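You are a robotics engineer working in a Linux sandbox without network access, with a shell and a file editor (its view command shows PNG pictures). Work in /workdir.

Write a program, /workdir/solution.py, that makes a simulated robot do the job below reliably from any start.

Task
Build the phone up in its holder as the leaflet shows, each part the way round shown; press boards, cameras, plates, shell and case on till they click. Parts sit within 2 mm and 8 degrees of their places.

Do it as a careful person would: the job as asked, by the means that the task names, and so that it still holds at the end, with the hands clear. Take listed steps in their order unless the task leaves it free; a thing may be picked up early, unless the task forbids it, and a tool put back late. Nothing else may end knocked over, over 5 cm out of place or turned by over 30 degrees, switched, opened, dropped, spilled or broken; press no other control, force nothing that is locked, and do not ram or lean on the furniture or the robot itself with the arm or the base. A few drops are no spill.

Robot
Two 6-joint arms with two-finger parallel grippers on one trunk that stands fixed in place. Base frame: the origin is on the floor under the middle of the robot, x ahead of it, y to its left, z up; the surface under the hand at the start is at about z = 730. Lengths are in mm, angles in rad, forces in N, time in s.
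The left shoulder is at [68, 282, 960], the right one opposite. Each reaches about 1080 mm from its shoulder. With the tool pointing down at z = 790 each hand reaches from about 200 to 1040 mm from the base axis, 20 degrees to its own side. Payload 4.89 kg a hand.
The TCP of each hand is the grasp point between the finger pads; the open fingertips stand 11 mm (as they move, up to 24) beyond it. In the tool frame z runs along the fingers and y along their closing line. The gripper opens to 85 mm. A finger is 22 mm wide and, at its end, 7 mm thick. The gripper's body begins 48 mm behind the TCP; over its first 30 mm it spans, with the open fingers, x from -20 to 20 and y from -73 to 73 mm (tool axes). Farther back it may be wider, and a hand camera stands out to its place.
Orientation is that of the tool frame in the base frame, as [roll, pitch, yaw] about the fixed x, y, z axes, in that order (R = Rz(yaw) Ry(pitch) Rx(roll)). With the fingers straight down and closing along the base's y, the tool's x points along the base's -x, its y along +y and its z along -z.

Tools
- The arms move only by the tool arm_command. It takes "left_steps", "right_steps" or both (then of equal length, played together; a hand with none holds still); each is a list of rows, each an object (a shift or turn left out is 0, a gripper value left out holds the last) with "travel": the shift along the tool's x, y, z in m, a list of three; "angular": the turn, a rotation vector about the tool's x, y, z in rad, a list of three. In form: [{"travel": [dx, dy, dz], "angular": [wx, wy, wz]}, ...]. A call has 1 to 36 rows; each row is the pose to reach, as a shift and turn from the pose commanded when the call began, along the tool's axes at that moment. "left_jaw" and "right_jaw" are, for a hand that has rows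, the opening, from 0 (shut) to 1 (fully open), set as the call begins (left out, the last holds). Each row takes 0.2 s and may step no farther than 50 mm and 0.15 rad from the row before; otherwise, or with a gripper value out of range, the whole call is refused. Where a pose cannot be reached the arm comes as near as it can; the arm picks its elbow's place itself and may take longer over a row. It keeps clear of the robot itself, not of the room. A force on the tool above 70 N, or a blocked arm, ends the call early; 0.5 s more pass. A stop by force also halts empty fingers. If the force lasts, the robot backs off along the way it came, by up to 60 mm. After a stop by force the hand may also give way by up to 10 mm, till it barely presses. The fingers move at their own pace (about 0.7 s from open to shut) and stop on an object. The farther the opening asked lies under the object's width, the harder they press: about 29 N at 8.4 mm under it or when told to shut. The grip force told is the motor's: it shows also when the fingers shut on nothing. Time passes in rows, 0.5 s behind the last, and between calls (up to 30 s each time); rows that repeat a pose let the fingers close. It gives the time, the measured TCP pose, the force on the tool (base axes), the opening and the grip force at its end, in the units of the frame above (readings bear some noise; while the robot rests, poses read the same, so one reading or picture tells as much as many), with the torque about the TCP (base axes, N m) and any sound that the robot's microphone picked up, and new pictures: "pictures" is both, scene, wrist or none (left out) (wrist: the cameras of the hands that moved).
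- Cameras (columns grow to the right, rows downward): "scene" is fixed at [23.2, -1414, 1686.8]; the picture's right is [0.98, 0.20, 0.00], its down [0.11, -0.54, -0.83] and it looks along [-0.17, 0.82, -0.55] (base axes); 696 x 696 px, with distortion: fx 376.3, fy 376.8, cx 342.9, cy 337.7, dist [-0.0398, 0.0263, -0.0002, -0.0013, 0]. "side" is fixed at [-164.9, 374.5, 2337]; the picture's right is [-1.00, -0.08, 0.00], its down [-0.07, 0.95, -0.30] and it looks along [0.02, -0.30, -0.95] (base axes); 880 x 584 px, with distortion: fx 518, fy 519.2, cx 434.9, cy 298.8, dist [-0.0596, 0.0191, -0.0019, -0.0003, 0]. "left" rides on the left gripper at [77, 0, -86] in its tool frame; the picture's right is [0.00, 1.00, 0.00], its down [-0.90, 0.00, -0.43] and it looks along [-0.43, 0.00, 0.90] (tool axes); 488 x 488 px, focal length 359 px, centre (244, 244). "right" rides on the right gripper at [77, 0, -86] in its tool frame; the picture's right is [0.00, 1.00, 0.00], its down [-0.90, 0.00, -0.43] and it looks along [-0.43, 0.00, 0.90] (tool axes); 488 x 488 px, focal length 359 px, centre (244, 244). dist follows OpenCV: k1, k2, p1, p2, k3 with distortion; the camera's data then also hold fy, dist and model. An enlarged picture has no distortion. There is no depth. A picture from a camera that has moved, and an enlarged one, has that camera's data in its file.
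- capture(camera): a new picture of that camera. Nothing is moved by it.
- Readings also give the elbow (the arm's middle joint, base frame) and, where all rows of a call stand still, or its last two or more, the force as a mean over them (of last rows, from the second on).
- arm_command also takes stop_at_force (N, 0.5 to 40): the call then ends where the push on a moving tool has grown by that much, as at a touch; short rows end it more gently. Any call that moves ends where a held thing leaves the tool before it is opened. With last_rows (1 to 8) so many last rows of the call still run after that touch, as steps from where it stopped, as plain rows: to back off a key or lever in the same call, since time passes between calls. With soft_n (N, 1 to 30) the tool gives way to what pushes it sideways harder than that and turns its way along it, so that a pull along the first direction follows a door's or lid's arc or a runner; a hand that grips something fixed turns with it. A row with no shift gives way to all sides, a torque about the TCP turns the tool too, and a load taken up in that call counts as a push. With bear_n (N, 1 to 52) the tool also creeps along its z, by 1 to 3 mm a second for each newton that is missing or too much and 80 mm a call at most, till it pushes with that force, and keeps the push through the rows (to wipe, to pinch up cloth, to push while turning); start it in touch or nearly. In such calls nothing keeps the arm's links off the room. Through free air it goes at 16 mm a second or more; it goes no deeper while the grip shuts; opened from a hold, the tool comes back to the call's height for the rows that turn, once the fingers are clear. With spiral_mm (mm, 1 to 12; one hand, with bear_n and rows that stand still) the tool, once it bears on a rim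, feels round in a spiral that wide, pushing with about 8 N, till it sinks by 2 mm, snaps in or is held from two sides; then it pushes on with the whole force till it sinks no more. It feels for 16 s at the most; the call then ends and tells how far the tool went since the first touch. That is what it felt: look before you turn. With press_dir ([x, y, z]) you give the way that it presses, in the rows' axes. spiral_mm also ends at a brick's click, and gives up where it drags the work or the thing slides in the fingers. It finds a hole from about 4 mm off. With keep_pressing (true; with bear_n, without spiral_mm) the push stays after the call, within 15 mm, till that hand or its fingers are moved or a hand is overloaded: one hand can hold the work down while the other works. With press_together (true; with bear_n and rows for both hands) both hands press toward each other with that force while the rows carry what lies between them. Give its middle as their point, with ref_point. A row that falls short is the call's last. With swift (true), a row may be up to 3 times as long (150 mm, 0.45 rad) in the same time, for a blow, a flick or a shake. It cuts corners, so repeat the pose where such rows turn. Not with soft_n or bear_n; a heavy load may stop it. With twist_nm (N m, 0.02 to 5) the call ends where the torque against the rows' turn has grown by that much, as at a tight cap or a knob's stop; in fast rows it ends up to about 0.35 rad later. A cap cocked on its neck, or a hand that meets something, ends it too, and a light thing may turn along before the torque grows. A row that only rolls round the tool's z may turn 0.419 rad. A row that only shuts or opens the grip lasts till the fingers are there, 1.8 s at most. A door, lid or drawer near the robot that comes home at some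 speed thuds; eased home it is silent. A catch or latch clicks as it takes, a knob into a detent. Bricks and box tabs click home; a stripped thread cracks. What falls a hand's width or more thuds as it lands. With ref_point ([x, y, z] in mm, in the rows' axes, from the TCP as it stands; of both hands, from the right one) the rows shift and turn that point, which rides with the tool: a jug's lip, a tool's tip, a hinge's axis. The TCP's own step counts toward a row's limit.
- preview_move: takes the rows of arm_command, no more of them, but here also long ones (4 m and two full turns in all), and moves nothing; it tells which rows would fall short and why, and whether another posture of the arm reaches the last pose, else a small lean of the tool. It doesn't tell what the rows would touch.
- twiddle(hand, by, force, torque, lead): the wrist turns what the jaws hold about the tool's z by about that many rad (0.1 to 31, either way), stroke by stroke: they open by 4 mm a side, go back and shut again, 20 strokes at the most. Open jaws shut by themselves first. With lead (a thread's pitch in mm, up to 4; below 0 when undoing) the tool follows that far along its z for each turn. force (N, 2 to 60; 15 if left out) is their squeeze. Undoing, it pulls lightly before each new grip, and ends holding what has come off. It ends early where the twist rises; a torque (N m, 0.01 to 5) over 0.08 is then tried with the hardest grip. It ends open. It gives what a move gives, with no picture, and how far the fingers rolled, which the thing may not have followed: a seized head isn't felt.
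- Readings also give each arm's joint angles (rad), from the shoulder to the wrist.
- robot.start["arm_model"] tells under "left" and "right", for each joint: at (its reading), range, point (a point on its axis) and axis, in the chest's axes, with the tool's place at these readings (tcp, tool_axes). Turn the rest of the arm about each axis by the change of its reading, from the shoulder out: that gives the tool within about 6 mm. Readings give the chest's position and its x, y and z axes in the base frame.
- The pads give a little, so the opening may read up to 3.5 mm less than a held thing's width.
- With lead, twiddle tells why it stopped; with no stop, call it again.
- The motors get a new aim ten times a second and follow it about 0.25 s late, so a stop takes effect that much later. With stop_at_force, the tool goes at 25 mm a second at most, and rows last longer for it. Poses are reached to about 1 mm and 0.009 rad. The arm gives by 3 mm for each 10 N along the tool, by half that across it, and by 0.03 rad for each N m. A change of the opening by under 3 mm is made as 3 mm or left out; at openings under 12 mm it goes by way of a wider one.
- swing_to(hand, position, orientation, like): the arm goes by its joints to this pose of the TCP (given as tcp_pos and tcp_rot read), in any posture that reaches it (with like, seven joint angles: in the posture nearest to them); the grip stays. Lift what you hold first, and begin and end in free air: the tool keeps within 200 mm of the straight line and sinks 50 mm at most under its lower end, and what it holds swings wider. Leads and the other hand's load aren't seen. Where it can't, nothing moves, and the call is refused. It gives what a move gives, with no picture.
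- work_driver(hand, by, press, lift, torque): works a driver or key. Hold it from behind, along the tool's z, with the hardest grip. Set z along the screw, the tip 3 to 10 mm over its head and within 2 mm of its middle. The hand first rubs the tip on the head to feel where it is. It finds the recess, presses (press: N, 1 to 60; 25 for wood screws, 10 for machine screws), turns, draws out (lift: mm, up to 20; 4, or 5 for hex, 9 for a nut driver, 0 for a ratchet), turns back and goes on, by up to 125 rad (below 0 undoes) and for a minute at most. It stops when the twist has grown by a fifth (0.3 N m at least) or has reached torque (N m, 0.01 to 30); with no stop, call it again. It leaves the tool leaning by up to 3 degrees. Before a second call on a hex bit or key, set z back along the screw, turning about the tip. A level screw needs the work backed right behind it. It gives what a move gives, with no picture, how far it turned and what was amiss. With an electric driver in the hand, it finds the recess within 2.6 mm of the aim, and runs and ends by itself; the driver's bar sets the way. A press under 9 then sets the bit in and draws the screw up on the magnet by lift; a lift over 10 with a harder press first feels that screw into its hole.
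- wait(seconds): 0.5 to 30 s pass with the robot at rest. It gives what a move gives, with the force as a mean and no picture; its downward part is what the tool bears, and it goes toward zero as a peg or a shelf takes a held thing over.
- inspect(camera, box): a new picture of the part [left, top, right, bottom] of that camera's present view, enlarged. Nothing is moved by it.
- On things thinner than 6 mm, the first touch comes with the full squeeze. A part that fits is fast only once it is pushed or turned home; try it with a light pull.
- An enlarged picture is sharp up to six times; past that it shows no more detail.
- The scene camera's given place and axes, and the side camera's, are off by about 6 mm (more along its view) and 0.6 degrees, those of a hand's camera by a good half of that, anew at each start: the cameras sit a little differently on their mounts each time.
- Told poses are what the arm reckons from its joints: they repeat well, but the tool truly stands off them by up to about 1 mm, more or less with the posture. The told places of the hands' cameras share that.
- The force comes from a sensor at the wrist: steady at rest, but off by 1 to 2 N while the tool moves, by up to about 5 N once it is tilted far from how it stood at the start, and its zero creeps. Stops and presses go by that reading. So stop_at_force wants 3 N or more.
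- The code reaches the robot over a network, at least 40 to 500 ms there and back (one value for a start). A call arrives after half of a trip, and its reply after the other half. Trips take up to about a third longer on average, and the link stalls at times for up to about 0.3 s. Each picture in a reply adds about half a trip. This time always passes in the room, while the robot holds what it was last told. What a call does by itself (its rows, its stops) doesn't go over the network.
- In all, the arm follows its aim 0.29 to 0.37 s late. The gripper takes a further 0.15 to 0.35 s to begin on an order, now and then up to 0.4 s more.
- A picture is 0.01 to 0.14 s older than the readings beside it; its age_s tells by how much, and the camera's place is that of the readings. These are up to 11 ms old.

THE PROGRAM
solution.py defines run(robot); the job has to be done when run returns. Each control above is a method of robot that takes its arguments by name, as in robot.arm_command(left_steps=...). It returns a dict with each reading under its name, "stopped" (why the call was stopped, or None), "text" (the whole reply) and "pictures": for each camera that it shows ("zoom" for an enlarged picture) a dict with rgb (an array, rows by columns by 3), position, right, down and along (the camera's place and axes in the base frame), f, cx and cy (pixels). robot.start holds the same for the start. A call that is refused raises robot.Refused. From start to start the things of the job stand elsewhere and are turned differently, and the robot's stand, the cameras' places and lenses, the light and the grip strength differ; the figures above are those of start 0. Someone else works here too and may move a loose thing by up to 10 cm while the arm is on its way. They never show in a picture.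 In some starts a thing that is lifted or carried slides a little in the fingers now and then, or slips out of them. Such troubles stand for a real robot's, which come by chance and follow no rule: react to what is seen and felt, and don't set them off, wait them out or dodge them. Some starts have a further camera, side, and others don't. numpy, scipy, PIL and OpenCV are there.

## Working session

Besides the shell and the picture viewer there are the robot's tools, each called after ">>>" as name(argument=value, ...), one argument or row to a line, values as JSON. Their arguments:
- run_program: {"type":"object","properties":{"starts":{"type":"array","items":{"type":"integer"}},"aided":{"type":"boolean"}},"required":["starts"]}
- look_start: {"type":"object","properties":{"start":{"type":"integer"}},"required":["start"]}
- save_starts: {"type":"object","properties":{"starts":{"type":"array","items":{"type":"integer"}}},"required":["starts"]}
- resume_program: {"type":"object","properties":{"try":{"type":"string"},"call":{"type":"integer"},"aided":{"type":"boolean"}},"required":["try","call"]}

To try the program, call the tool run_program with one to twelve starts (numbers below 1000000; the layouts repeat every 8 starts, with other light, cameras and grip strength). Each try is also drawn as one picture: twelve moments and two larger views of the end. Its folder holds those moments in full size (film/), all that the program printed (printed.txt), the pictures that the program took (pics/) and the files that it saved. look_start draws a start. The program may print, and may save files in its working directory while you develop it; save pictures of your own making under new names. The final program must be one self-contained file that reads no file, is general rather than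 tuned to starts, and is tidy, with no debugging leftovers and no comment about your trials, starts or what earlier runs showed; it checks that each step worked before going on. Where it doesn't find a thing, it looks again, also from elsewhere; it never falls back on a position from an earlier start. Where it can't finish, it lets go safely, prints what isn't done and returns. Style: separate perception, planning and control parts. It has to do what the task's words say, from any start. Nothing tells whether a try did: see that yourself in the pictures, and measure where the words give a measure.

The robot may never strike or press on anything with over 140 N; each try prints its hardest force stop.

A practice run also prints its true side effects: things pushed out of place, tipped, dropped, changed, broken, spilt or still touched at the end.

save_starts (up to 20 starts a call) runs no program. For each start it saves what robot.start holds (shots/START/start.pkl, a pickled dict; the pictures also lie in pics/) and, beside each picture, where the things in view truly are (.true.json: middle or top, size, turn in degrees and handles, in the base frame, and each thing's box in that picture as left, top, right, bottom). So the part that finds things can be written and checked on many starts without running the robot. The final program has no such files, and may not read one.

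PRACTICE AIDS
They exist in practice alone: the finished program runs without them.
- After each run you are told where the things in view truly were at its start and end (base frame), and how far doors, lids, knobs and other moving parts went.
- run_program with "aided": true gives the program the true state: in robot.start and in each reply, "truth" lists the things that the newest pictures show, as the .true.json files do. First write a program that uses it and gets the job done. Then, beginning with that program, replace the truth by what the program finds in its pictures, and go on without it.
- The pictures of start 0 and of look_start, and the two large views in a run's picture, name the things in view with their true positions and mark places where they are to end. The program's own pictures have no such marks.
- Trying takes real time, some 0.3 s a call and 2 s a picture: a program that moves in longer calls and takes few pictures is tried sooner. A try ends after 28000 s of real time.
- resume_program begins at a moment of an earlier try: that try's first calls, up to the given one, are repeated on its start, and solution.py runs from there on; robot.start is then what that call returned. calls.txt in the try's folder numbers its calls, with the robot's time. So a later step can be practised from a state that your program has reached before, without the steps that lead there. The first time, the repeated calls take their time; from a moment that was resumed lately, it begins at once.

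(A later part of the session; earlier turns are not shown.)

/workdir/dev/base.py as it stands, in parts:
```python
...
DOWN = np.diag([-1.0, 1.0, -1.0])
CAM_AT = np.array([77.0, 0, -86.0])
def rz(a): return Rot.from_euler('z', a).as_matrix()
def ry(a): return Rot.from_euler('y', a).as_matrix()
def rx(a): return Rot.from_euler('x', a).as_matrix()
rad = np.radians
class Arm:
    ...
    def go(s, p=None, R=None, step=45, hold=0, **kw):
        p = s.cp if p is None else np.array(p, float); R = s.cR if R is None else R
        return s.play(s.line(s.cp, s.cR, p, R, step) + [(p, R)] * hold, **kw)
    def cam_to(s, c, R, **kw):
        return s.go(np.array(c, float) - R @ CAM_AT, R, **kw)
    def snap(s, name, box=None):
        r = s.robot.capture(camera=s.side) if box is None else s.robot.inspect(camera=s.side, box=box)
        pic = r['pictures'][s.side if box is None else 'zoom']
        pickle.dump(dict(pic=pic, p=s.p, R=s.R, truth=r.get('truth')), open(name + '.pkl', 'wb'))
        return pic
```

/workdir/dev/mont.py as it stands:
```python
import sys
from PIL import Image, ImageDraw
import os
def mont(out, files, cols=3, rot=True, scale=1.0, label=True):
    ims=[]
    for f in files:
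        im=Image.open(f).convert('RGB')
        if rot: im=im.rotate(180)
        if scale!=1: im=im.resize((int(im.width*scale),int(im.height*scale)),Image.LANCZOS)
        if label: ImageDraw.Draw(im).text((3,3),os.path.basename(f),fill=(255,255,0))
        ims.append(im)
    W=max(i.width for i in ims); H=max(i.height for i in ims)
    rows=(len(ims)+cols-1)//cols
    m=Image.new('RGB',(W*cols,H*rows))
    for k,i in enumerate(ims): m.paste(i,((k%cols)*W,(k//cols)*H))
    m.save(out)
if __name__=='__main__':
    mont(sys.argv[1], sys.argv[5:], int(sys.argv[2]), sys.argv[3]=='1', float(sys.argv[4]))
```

>>> run_program(
  starts=[0],
  aided=true,
)

```text
start 0: the program ran to its end; ended at 25 s after 41 calls; force stops 0; side effects: none; picture: runs/003_start0/film.png
truly, at the start (base frame, mm): vibration motor middle [440.0, 140.0, 743.0], turned -90.0 degrees; earpiece middle [583.0, 247.0, 736.0], turned -97.0 degrees; loudspeaker middle [481.0, 217.0, 736.0], turned -92.0 degrees; lithium battery middle [630.0, -165.0, 743.0], turned -90.0 degrees; sim carrier middle [630.0, -250.0, 741.0], turned -90.0 degrees; main board middle [530.0, 195.0, 741.0], turned -90.0 degrees; board shield middle [602.0, 197.0, 739.0], turned -95.0 degrees; large camera middle [440.0, 195.0, 744.0], turned -90.0 degrees; small camera middle [530.0, 140.0, 743.0], turned -90.0 degrees; charging board middle [606.0, 156.0, 739.0], turned -92.0 degrees; antenna plate middle [530.0, 255.0, 741.0], turned -90.0 degrees; rear shell middle [440.0, -200.0, 743.0], turned -90.0 degrees; bumper case middle [536.0, -212.0, 745.0], turned -96.0 degrees; precision driver middle [626.0, 351.0, 795.0], turned -90.0 degrees; precision driver middle [626.0, 387.0, 795.0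], turned -90.0 degrees; precision driver middle [662.0, 351.0, 795.0], turned -90.0 degrees
truly, at the end (base frame, mm): loudspeaker middle [481.0, 217.0, 736.0], turned -92.0 degrees; lithium battery middle [630.0, -165.0, 743.0], turned -90.0 degrees; sim carrier middle [630.0, -250.0, 741.0], turned -90.0 degrees; main board middle [530.0, 195.0, 741.0], turned -90.0 degrees; board shield middle [602.0, 197.0, 739.0], turned -95.0 degrees; large camera middle [440.0, 195.0, 744.0], turned -90.0 degrees; charging board middle [606.0, 156.0, 739.0], turned -92.0 degrees; antenna plate middle [530.0, 255.0, 741.0], turned -90.0 degrees; rear shell middle [440.0, -200.0, 743.0], turned -90.0 degrees; bumper case middle [536.0, -212.0, 745.0], turned -96.0 degrees; phone chassis middle [580.0, 0.0, 755.0], turned -90.0 degrees; phone leaflet middle [833.0, 103.0, 863.0], turned -84.0 degrees; precision driver middle [626.0, 351.0, 795.0], turned -90.0 degrees; precision driver middle [662.0, 351.0, 795.0], turned -90.0 degrees; precision driver middle [626.0, 387.0, 795.0], turned -90.0 degrees; precision driver middle [662.0, 387.0, 795.0], turned -90.0 degrees
```

```bash
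cd /workdir; ls runs; ls runs/003*/pics/*.png
```

```text
002_start0
003_start0
runs/003_start0/pics/000_left.png
runs/003_start0/pics/000_right.png
runs/003_start0/pics/000_scene.png
runs/003_start0/pics/000_side.png
runs/003_start0/pics/002_left.png
runs/003_start0/pics/004_zoom.png
runs/003_start0/pics/005_zoom.png
runs/003_start0/pics/006_zoom.png
runs/003_start0/pics/007_zoom.png
runs/003_start0/pics/008_zoom.png
runs/003_start0/pics/009_zoom.png
runs/003_start0/pics/010_zoom.png
runs/003_start0/pics/011_zoom.png
runs/003_start0/pics/012_zoom.png
runs/003_start0/pics/013_zoom.png
runs/003_start0/pics/015_zoom.png
runs/003_start0/pics/016_zoom.png
runs/003_start0/pics/018_zoom.png
runs/003_start0/pics/020_left.png
runs/003_start0/pics/021_zoom.png
runs/003_start0/pics/022_zoom.png
runs/003_start0/pics/023_zoom.png
runs/003_start0/pics/024_zoom.png
runs/003_start0/pics/027_zoom.png
runs/003_start0/pics/029_zoom.png
runs/003_start0/pics/032_zoom.png
runs/003_start0/pics/034_zoom.png
runs/003_start0/pics/036_zoom.png
runs/003_start0/pics/038_zoom.png
runs/003_start0/pics/041_zoom.png
runs/003_start0/pics/043_zoom.png
runs/003_start0/pics/045_zoom.png
```

```bash
cd /workdir; P=runs/003_start0/pics; python3 dev/mont.py pics/a.png 3 1 1.3 $P/018_zoom.png $P/00[5-9]_zoom.png; python3 dev/mont.py pics/b.png 3 1 1.3 $P/01[0-6]_zoom.png; python3 dev/mont.py pics/c.png 2 1 1.5 $P/02[1-4]_zoom.png;  python3 dev/mont.py pics/d.png 3 1 1 $P/02[79]_zoom.png $P/0[34]*_zoom.png
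```

```text
(no output)
```

View /workdir/pics/a.png

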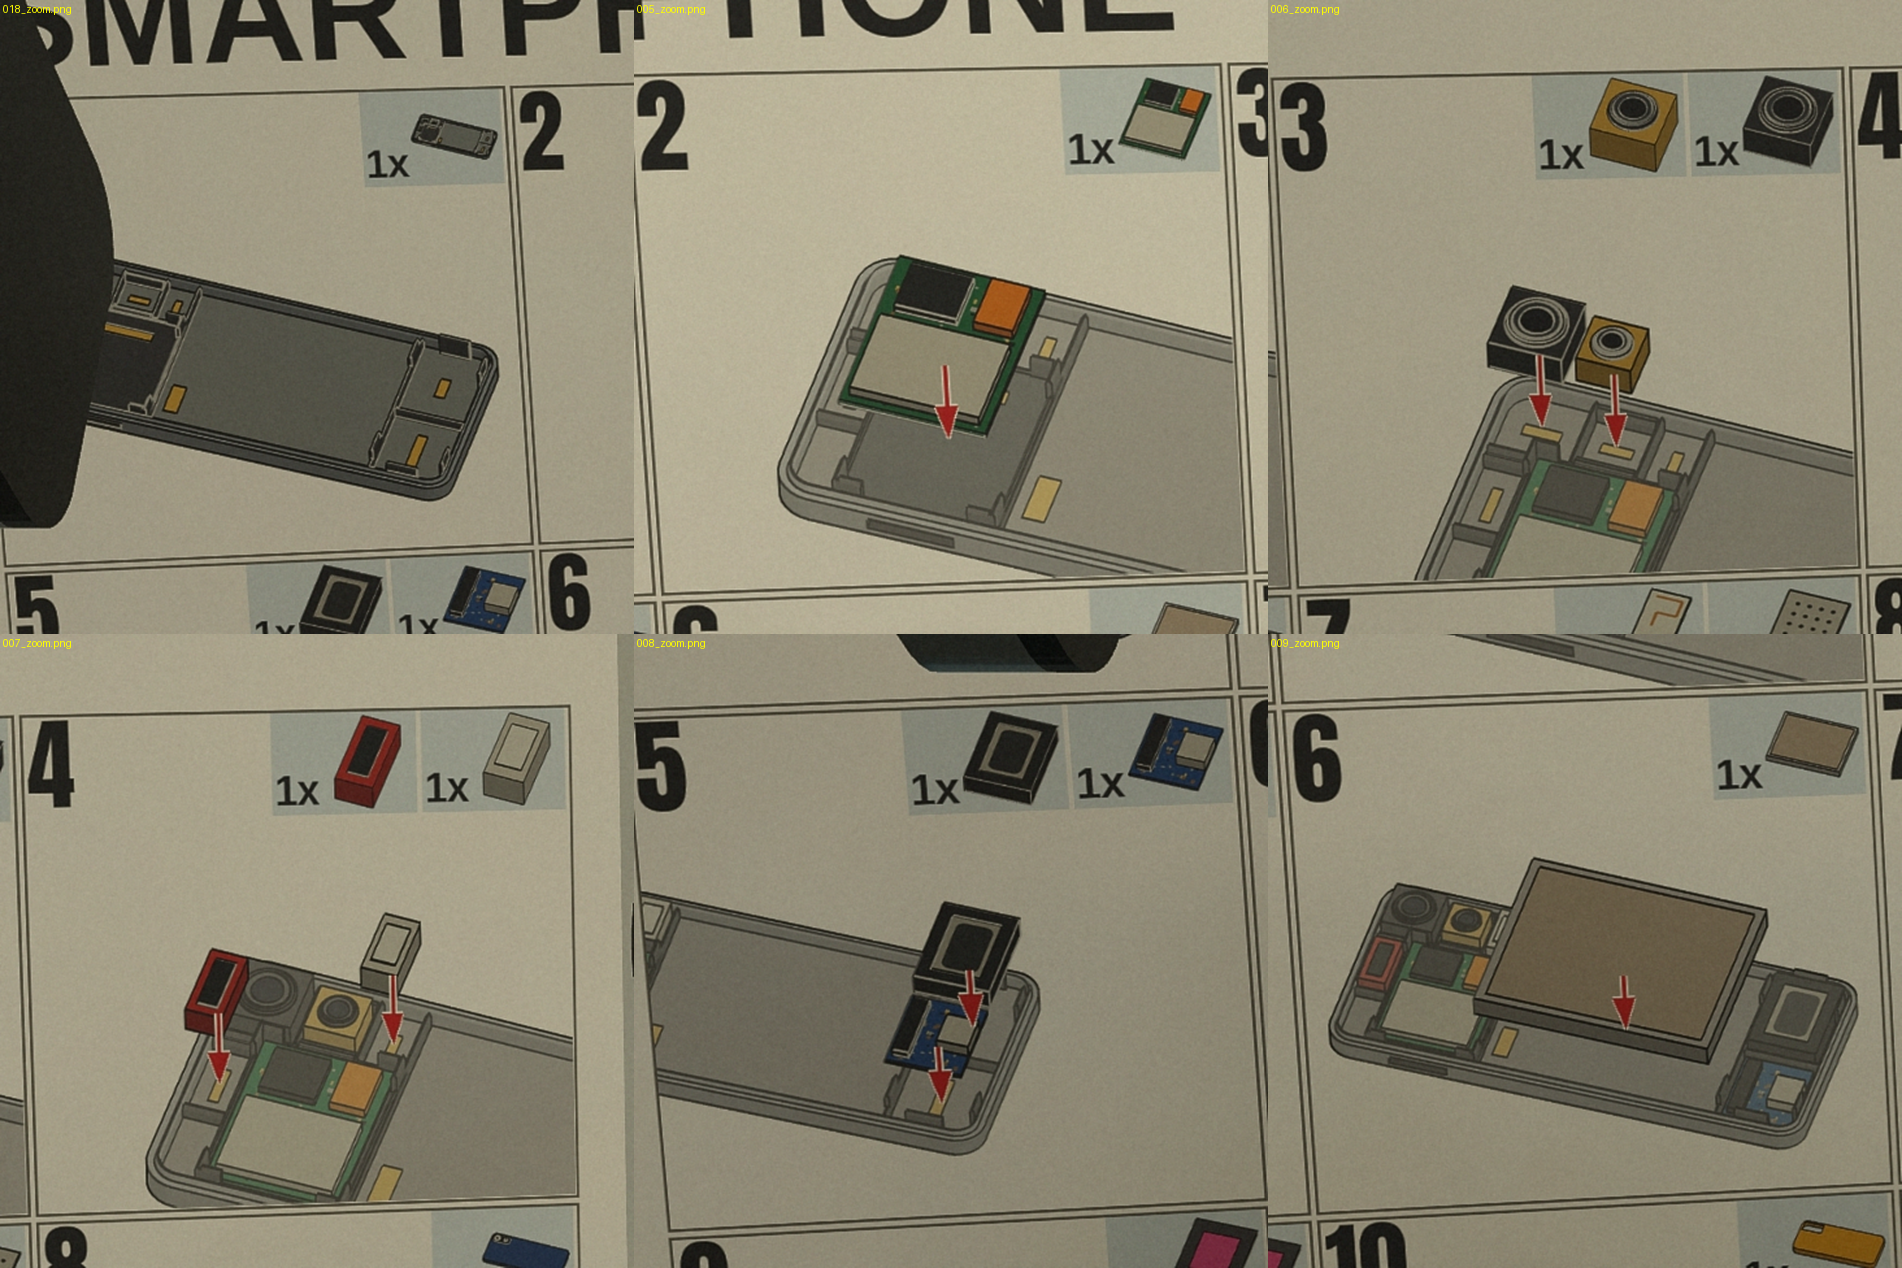

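View /workdir/pics/b.png

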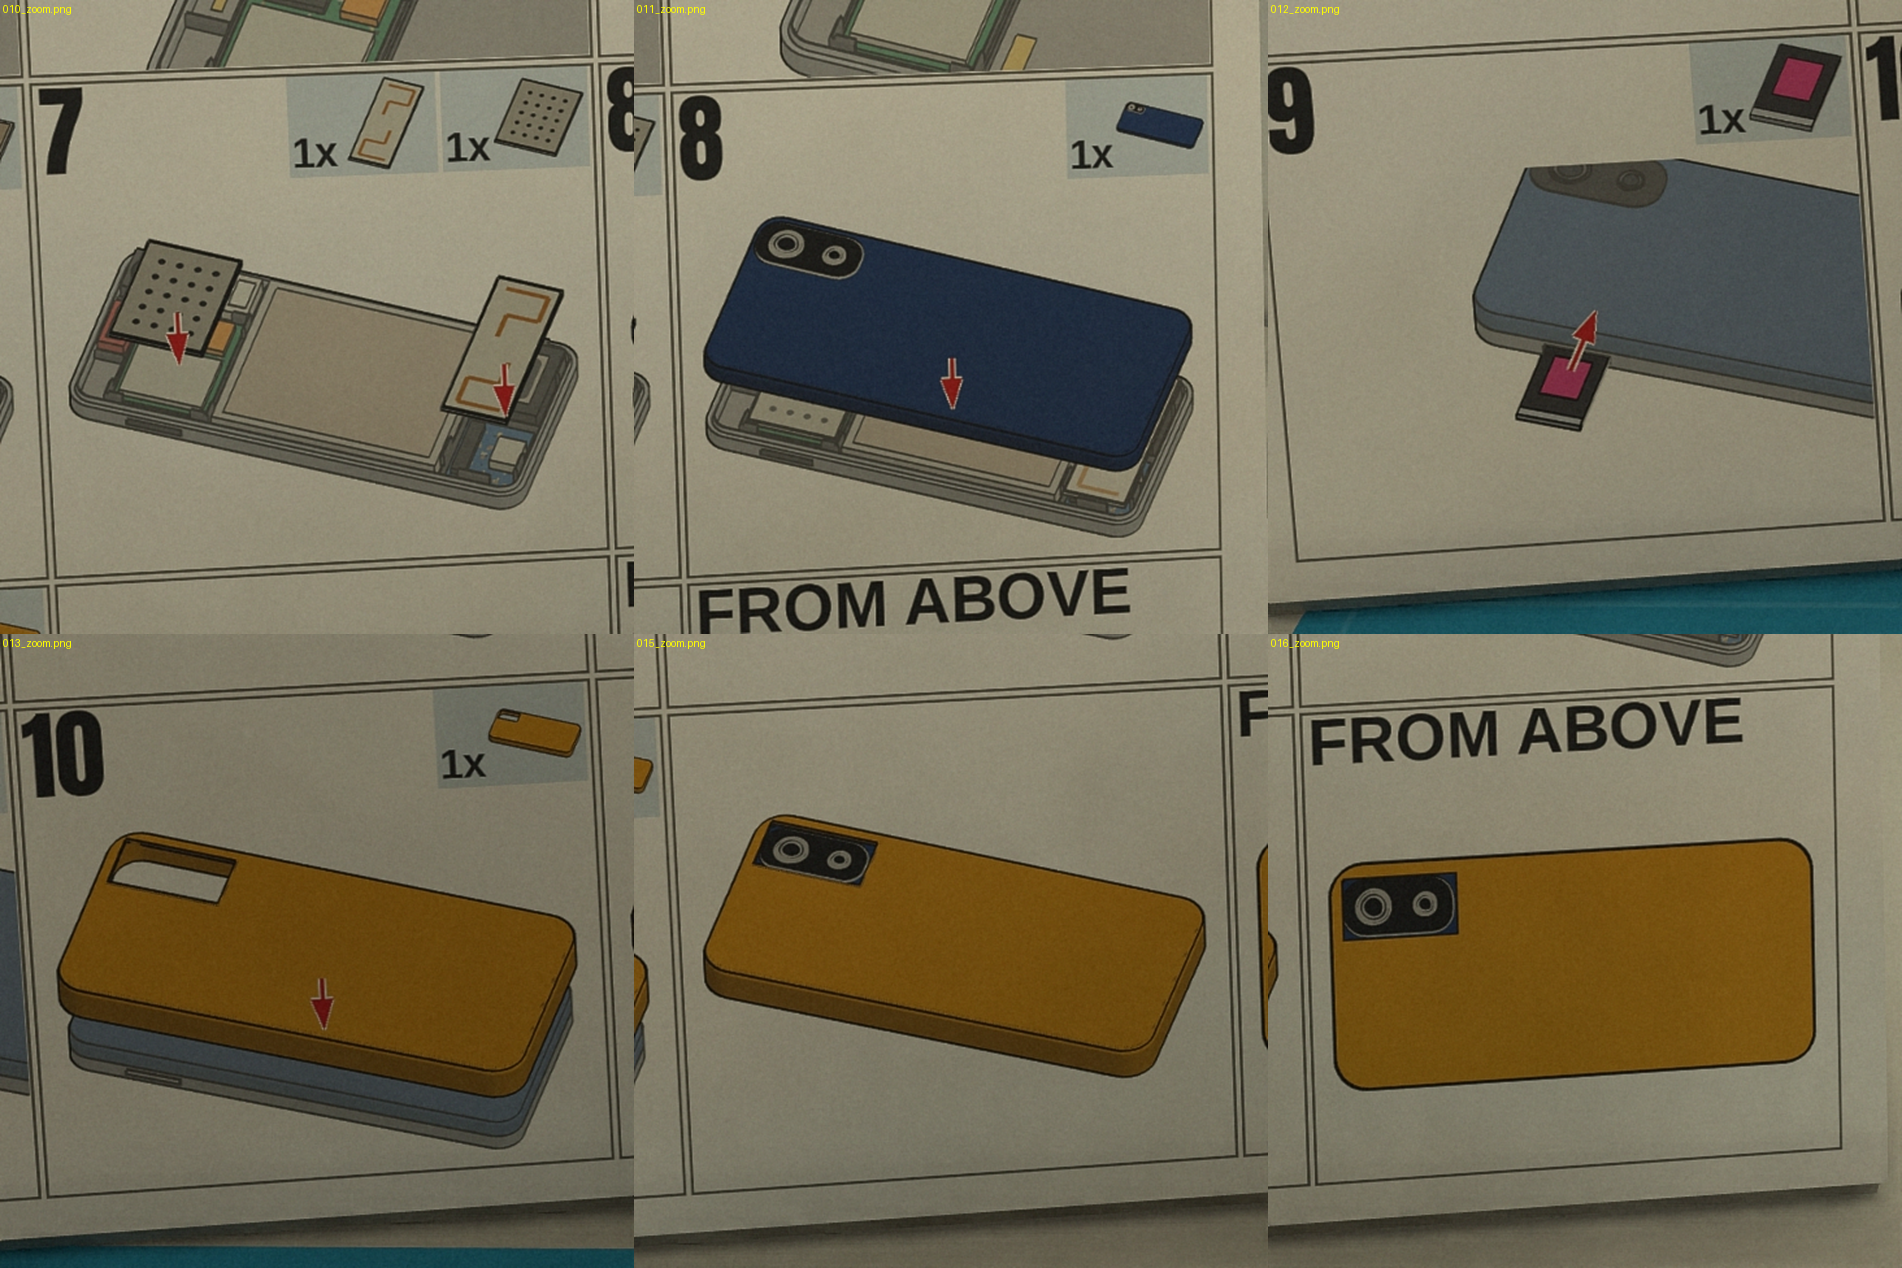

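View /workdir/pics/c.png

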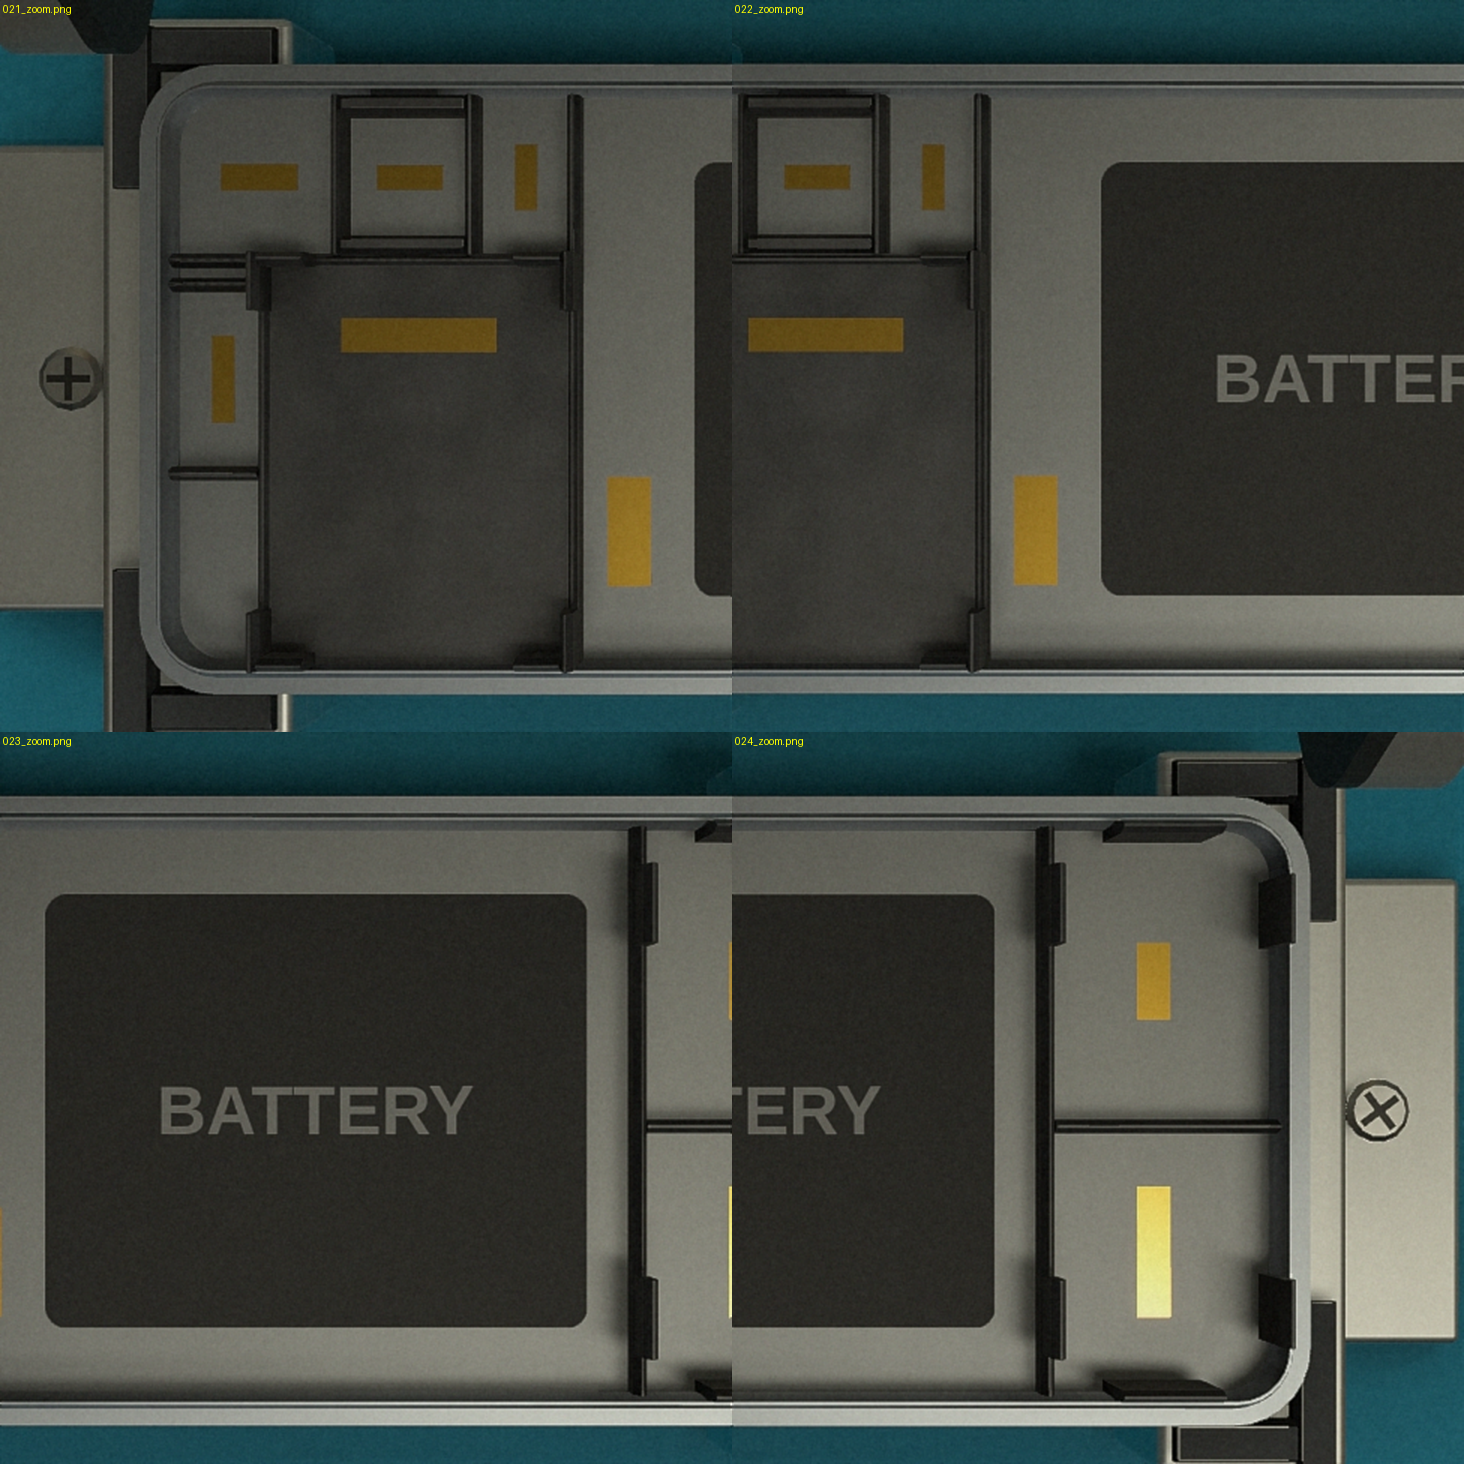

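View /workdir/pics/d.png

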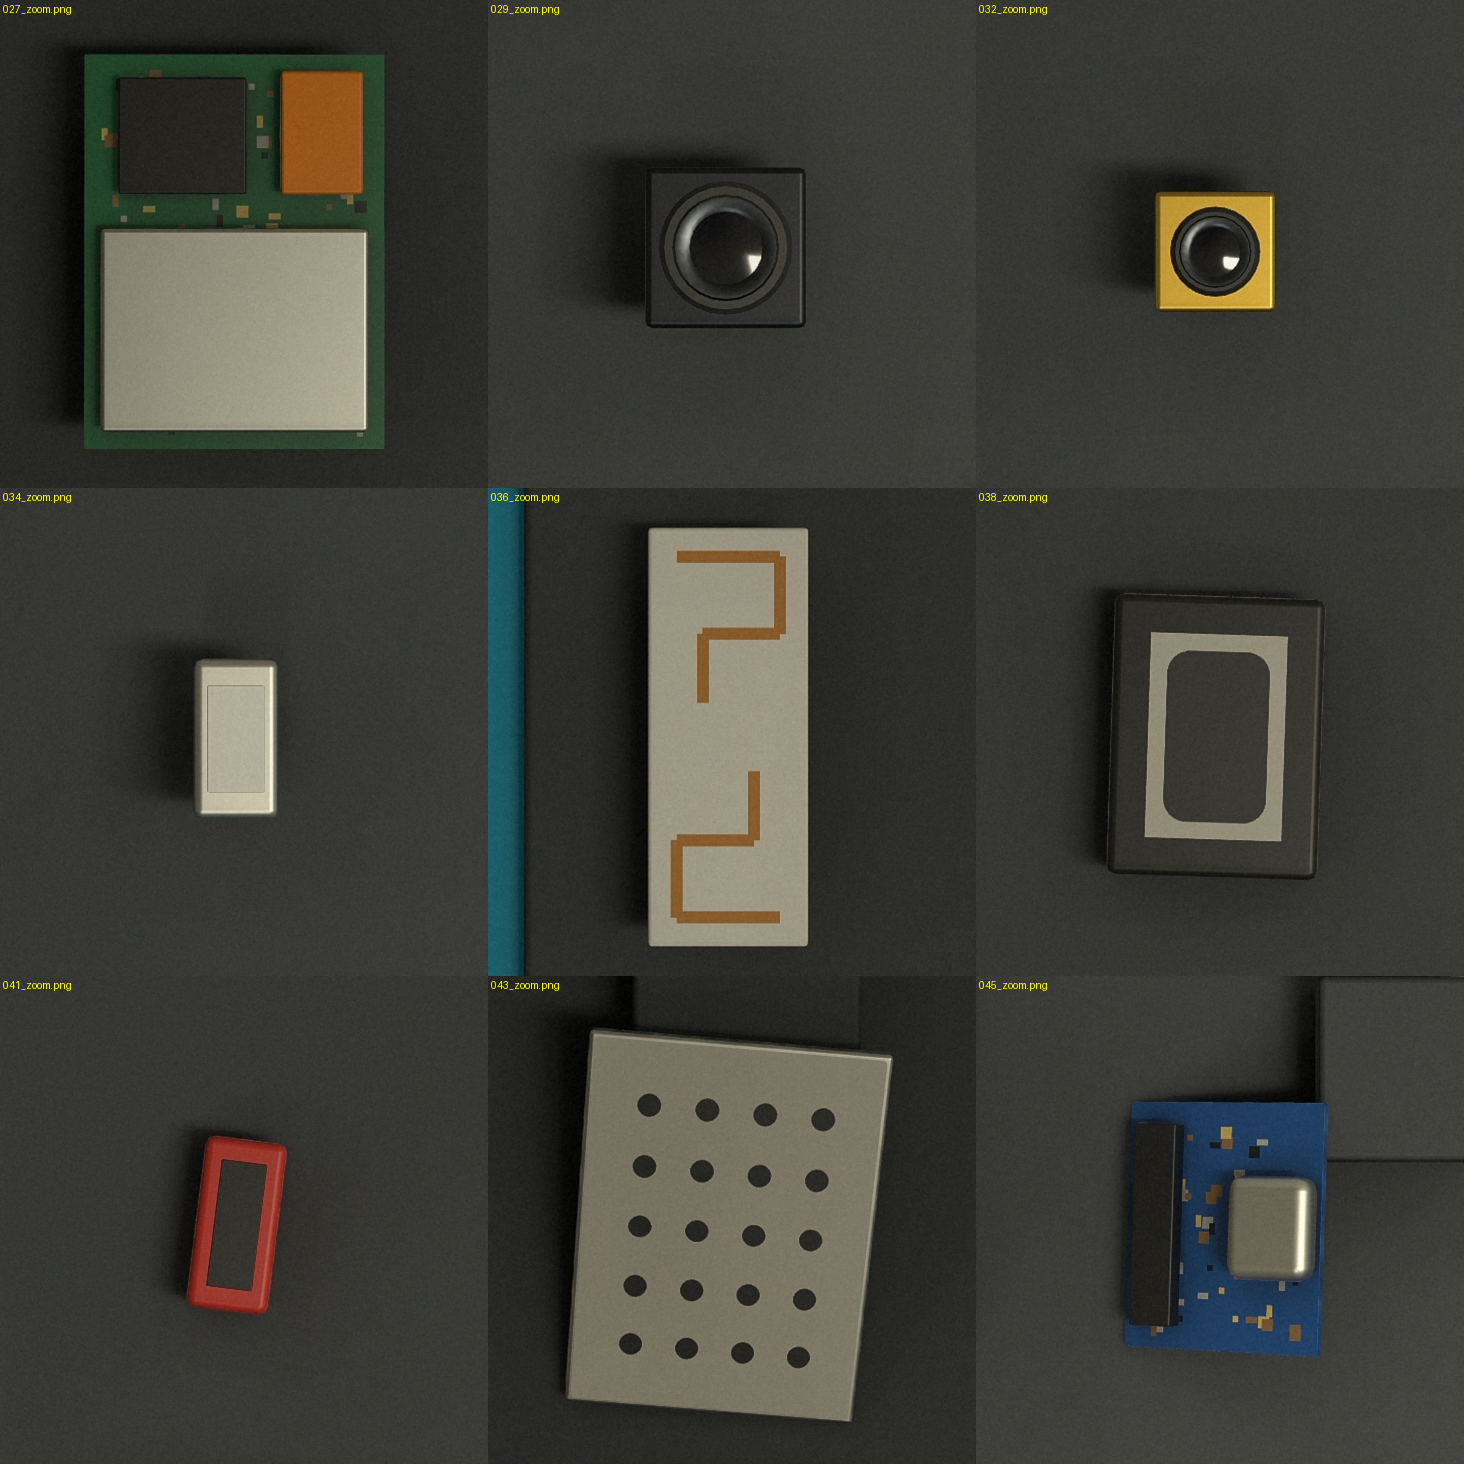

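```bash
cd /workdir; cat >> dev/base.py <<'EOF'
def project(pic, P):
    d = np.asarray(P, float) - pic['position']
    z = d @ pic['along']
    return np.array([pic['cx'] + pic['f'] * (d @ pic['right']) / z, pic['cy'] + pic['f'] * (d @ pic['down']) / z])
AL = np.array([-0.43, 0, 0.903]); AL /= np.linalg.norm(AL)
def nomcam(A):
    return dict(position=A.p + A.R @ CAM_AT, right=A.R[:, 1], along=A.R @ AL, down=A.R @ np.cross(AL, [0, 1, 0]), f=358.7, cx=244, cy=244)
def zoom_at(A, P, name, half=41):
    u, v = project(nomcam(A), P)
    u = np.clip(u, half, 488 - half); v = np.clip(v, half, 488 - half)
    return A.snap(name, [int(u - half), int(v - half), int(u - half) + 2 * half, int(v - half) + 2 * half])
def view(A, P, yaw, pitch, dist, roll=0, **kw):
    R = rz(rad(yaw)) @ rx(rad(roll)) @ ry(rad(pitch)) @ DOWN
    return A.cam_to(np.array(P, float) - dist * (R @ AL), R, hold=2, **kw)
EOF
cat > dev/e3.py <<'EOF'
def run(robot):
    L, Rr = Arm(robot, 'left'), Arm(robot, 'right')
    C = [580, 0, 753]
    k = 0
    for yaw, pitch, roll, dist in [(0,25,0,200),(0,0,0,200),(0,-20,0,200),(45,0,0,200),(90,0,0,200),(90,25,0,200),(0,0,25,200),(0,0,-25,200),(-45,0,0,200),(-90,0,0,200),(-90,25,0,200),(-135,10,0,200),(-45,0,0,300),(0,0,0,300)]:
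        r = view(L, C, yaw, pitch, dist, roll)
        zoom_at(L, C, 'c%02d' % k, int(75 * 358.7 / dist)); 
        if k in (0,2,3,4,8,9,11):
            zoom_at(L, [580, 44, 755], 'c%02da' % k, 58); zoom_at(L, [580, -44, 755], 'c%02db' % k, 58)
        k += 1
    view(L, [551, 35, 755], 0, -35, 200)
    zoom_at(L, [551, 42, 755], 'slot', 45)
    L.go([540, 250, 950], DOWN)
    for nm, P, h in [('bat',[630,-165,746],72),('sim',[630,-250,742],41),('shell',[440,-200,746],135),('case',[536,-212,751],135)]:
        view(Rr, P, 0, 25, 200); zoom_at(Rr, P, nm, h)
        view(Rr, P, 0, -15, 200); zoom_at(Rr, P, nm + '2', h)
    # fingers seen from the other hand
    Rr.go([560, -200, 950], DOWN)
    L.go([560, 80, 900], DOWN, jaw=0, hold=3)
    L.snap('fin0'); zoom_at(L, [560, 80, 880], 'fin0z', 50)
    view(Rr, [560, 80, 885], 90, -60, 230)
    Rr.snap('side0'); zoom_at(Rr, [560, 80, 890], 'side0z', 41)
    L.go([560, 80, 900], rz(rad(-90)) @ DOWN, hold=2)
    Rr.snap('side1'); zoom_at(Rr, [560, 80, 890], 'side1z', 41)
    for o in (10, 20, 30, 55, 70):
        r = L.go(jaw=o, hold=5); print(o, L.opening, L.p)
        zoom_at(Rr, [560, 80, 890], 'open%d' % o, 41 if o < 40 else 75)
EOF
cat dev/base.py dev/e3.py > solution.py
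```

```text
(no output)
```

>>> run_program(
  starts=[3],
)

```text
start 3: the program ran to its end; ended at 91 s after 81 calls; force stops 0; side effects: none; picture: runs/004_start3/film.png
truly, at the start (base frame, mm): earpiece middle [620.0, 255.0, 743.0], turned -90.0 degrees; loudspeaker middle [434.0, 238.0, 736.0], turned -90.0 degrees; lithium battery middle [630.0, -165.0, 743.0], turned -90.0 degrees; sim carrier middle [632.0, -238.0, 737.0], turned -99.0 degrees; main board middle [530.0, 195.0, 741.0], turned -90.0 degrees; board shield middle [619.0, 206.0, 740.0], turned -86.0 degrees; large camera middle [440.0, 195.0, 744.0], turned -90.0 degrees; small camera middle [530.0, 140.0, 743.0], turned -90.0 degrees; charging board middle [579.0, 166.0, 735.0], turned -93.0 degrees; antenna plate middle [565.0, 255.0, 738.0], turned -90.0 degrees; rear shell middle [440.0, -200.0, 743.0], turned -90.0 degrees; bumper case middle [535.0, -200.0, 745.0], turned -90.0 degrees; precision driver middle [626.0, 351.0, 795.0], turned -90.0 degrees; precision driver middle [662.0, 351.0, 795.0], turned -90.0 degrees; precision driver middle [626.0, 387.0, 795.0], turned -90.0 degrees; precision driver middle [662.0, 387.0, 795.0], turned -90.0 degrees
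truly, at the end (base frame, mm): vibration motor middle [440.0, 140.0, 743.0], turned -90.0 degrees; earpiece middle [620.0, 255.0, 743.0], turned -90.0 degrees; loudspeaker middle [434.0, 238.0, 736.0], turned -90.0 degrees; lithium battery middle [630.0, -165.0, 743.0], turned -90.0 degrees; sim carrier middle [632.0, -238.0, 737.0], turned -99.0 degrees; main board middle [530.0, 195.0, 741.0], turned -90.0 degrees; board shield middle [619.0, 206.0, 740.0], turned -86.0 degrees; large camera middle [440.0, 195.0, 744.0], turned -90.0 degrees; small camera middle [530.0, 140.0, 743.0], turned -90.0 degrees; charging board middle [579.0, 166.0, 735.0], turned -93.0 degrees; antenna plate middle [565.0, 255.0, 738.0], turned -90.0 degrees; rear shell middle [440.0, -200.0, 743.0], turned -90.0 degrees; bumper case middle [535.0, -200.0, 745.0], turned -90.0 degrees; phone chassis middle [580.0, 0.0, 755.0], turned -90.0 degrees; precision driver middle [626.0, 351.0, 795.0], turned -90.0 degrees; precision driver middle [662.0, 351.0, 795.0], turned -90.0 degrees
10 9.9 [559.2  80.  899.4]
20 20.1 [559.2  80.  899.4]
30 30.1 [559.2  80.  899.4]
55 54.9 [559.2  80.  899.4]
70 70.1 [559.2  80.  899.4]
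```

```bash
cd /workdir; ls runs/004*/; cat runs/004*/printed.txt
```

```text
bat.pkl
bat2.pkl
c00.pkl
c00a.pkl
c00b.pkl
c01.pkl
c02.pkl
c02a.pkl
c02b.pkl
c03.pkl
c03a.pkl
c03b.pkl
c04.pkl
c04a.pkl
c04b.pkl
c05.pkl
c06.pkl
c07.pkl
c08.pkl
c08a.pkl
c08b.pkl
c09.pkl
c09a.pkl
c09b.pkl
c10.pkl
c11.pkl
c11a.pkl
c11b.pkl
c12.pkl
c13.pkl
calls.txt
case.pkl
case2.pkl
film
film.png
fin0.pkl
fin0z.pkl
open10.pkl
open20.pkl
open30.pkl
open55.pkl
open70.pkl
pics
printed.txt
shell.pkl
shell2.pkl
side0.pkl
side0z.pkl
side1.pkl
side1z.pkl
sim.pkl
sim2.pkl
slot.pkl
solution.py
10 9.9 [559.2  80.  899.4]
20 20.1 [559.2  80.  899.4]
30 30.1 [559.2  80.  899.4]
55 54.9 [559.2  80.  899.4]
70 70.1 [559.2  80.  899.4]
```

```bash
cd /workdir; cat > dev/pm.py <<'EOF'
# montage of pkl pictures: pm.py out cols scale dir names...
import sys, pickle, numpy as np
from PIL import Image, ImageDraw
out, cols, scale, d = sys.argv[1], int(sys.argv[2]), float(sys.argv[3]), sys.argv[4]
ims=[]
for n in sys.argv[5:]:
    a=pickle.load(open(f'{d}/{n}.pkl','rb'))['pic']['rgb'].astype(float)
    a=(np.clip(a/np.percentile(a,99.7),0,1)**0.75*255).astype(np.uint8)
    im=Image.fromarray(a).rotate(180)
    im=im.resize((int(im.width*scale),int(im.height*scale)),Image.LANCZOS)
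    ImageDraw.Draw(im).text((3,3),n,fill=(255,255,0)); ims.append(im)
W=max(i.width for i in ims); H=max(i.height for i in ims)
m=Image.new('RGB',(W*cols,H*((len(ims)+cols-1)//cols)))
for k,i in enumerate(ims): m.paste(i,((k%cols)*W,(k//cols)*H))
m.save(out)
EOF
D=runs/004_start3; python3 dev/pm.py pics/a.png 3 1.3 $D c02a c04a c09a c02b c04b c11a; python3 dev/pm.py pics/b.png 4 0.9 $D slot bat2 sim sim2 shell2 case2 fin0 fin0z side0 side0z side1z open20
```

```text
(no output)
```

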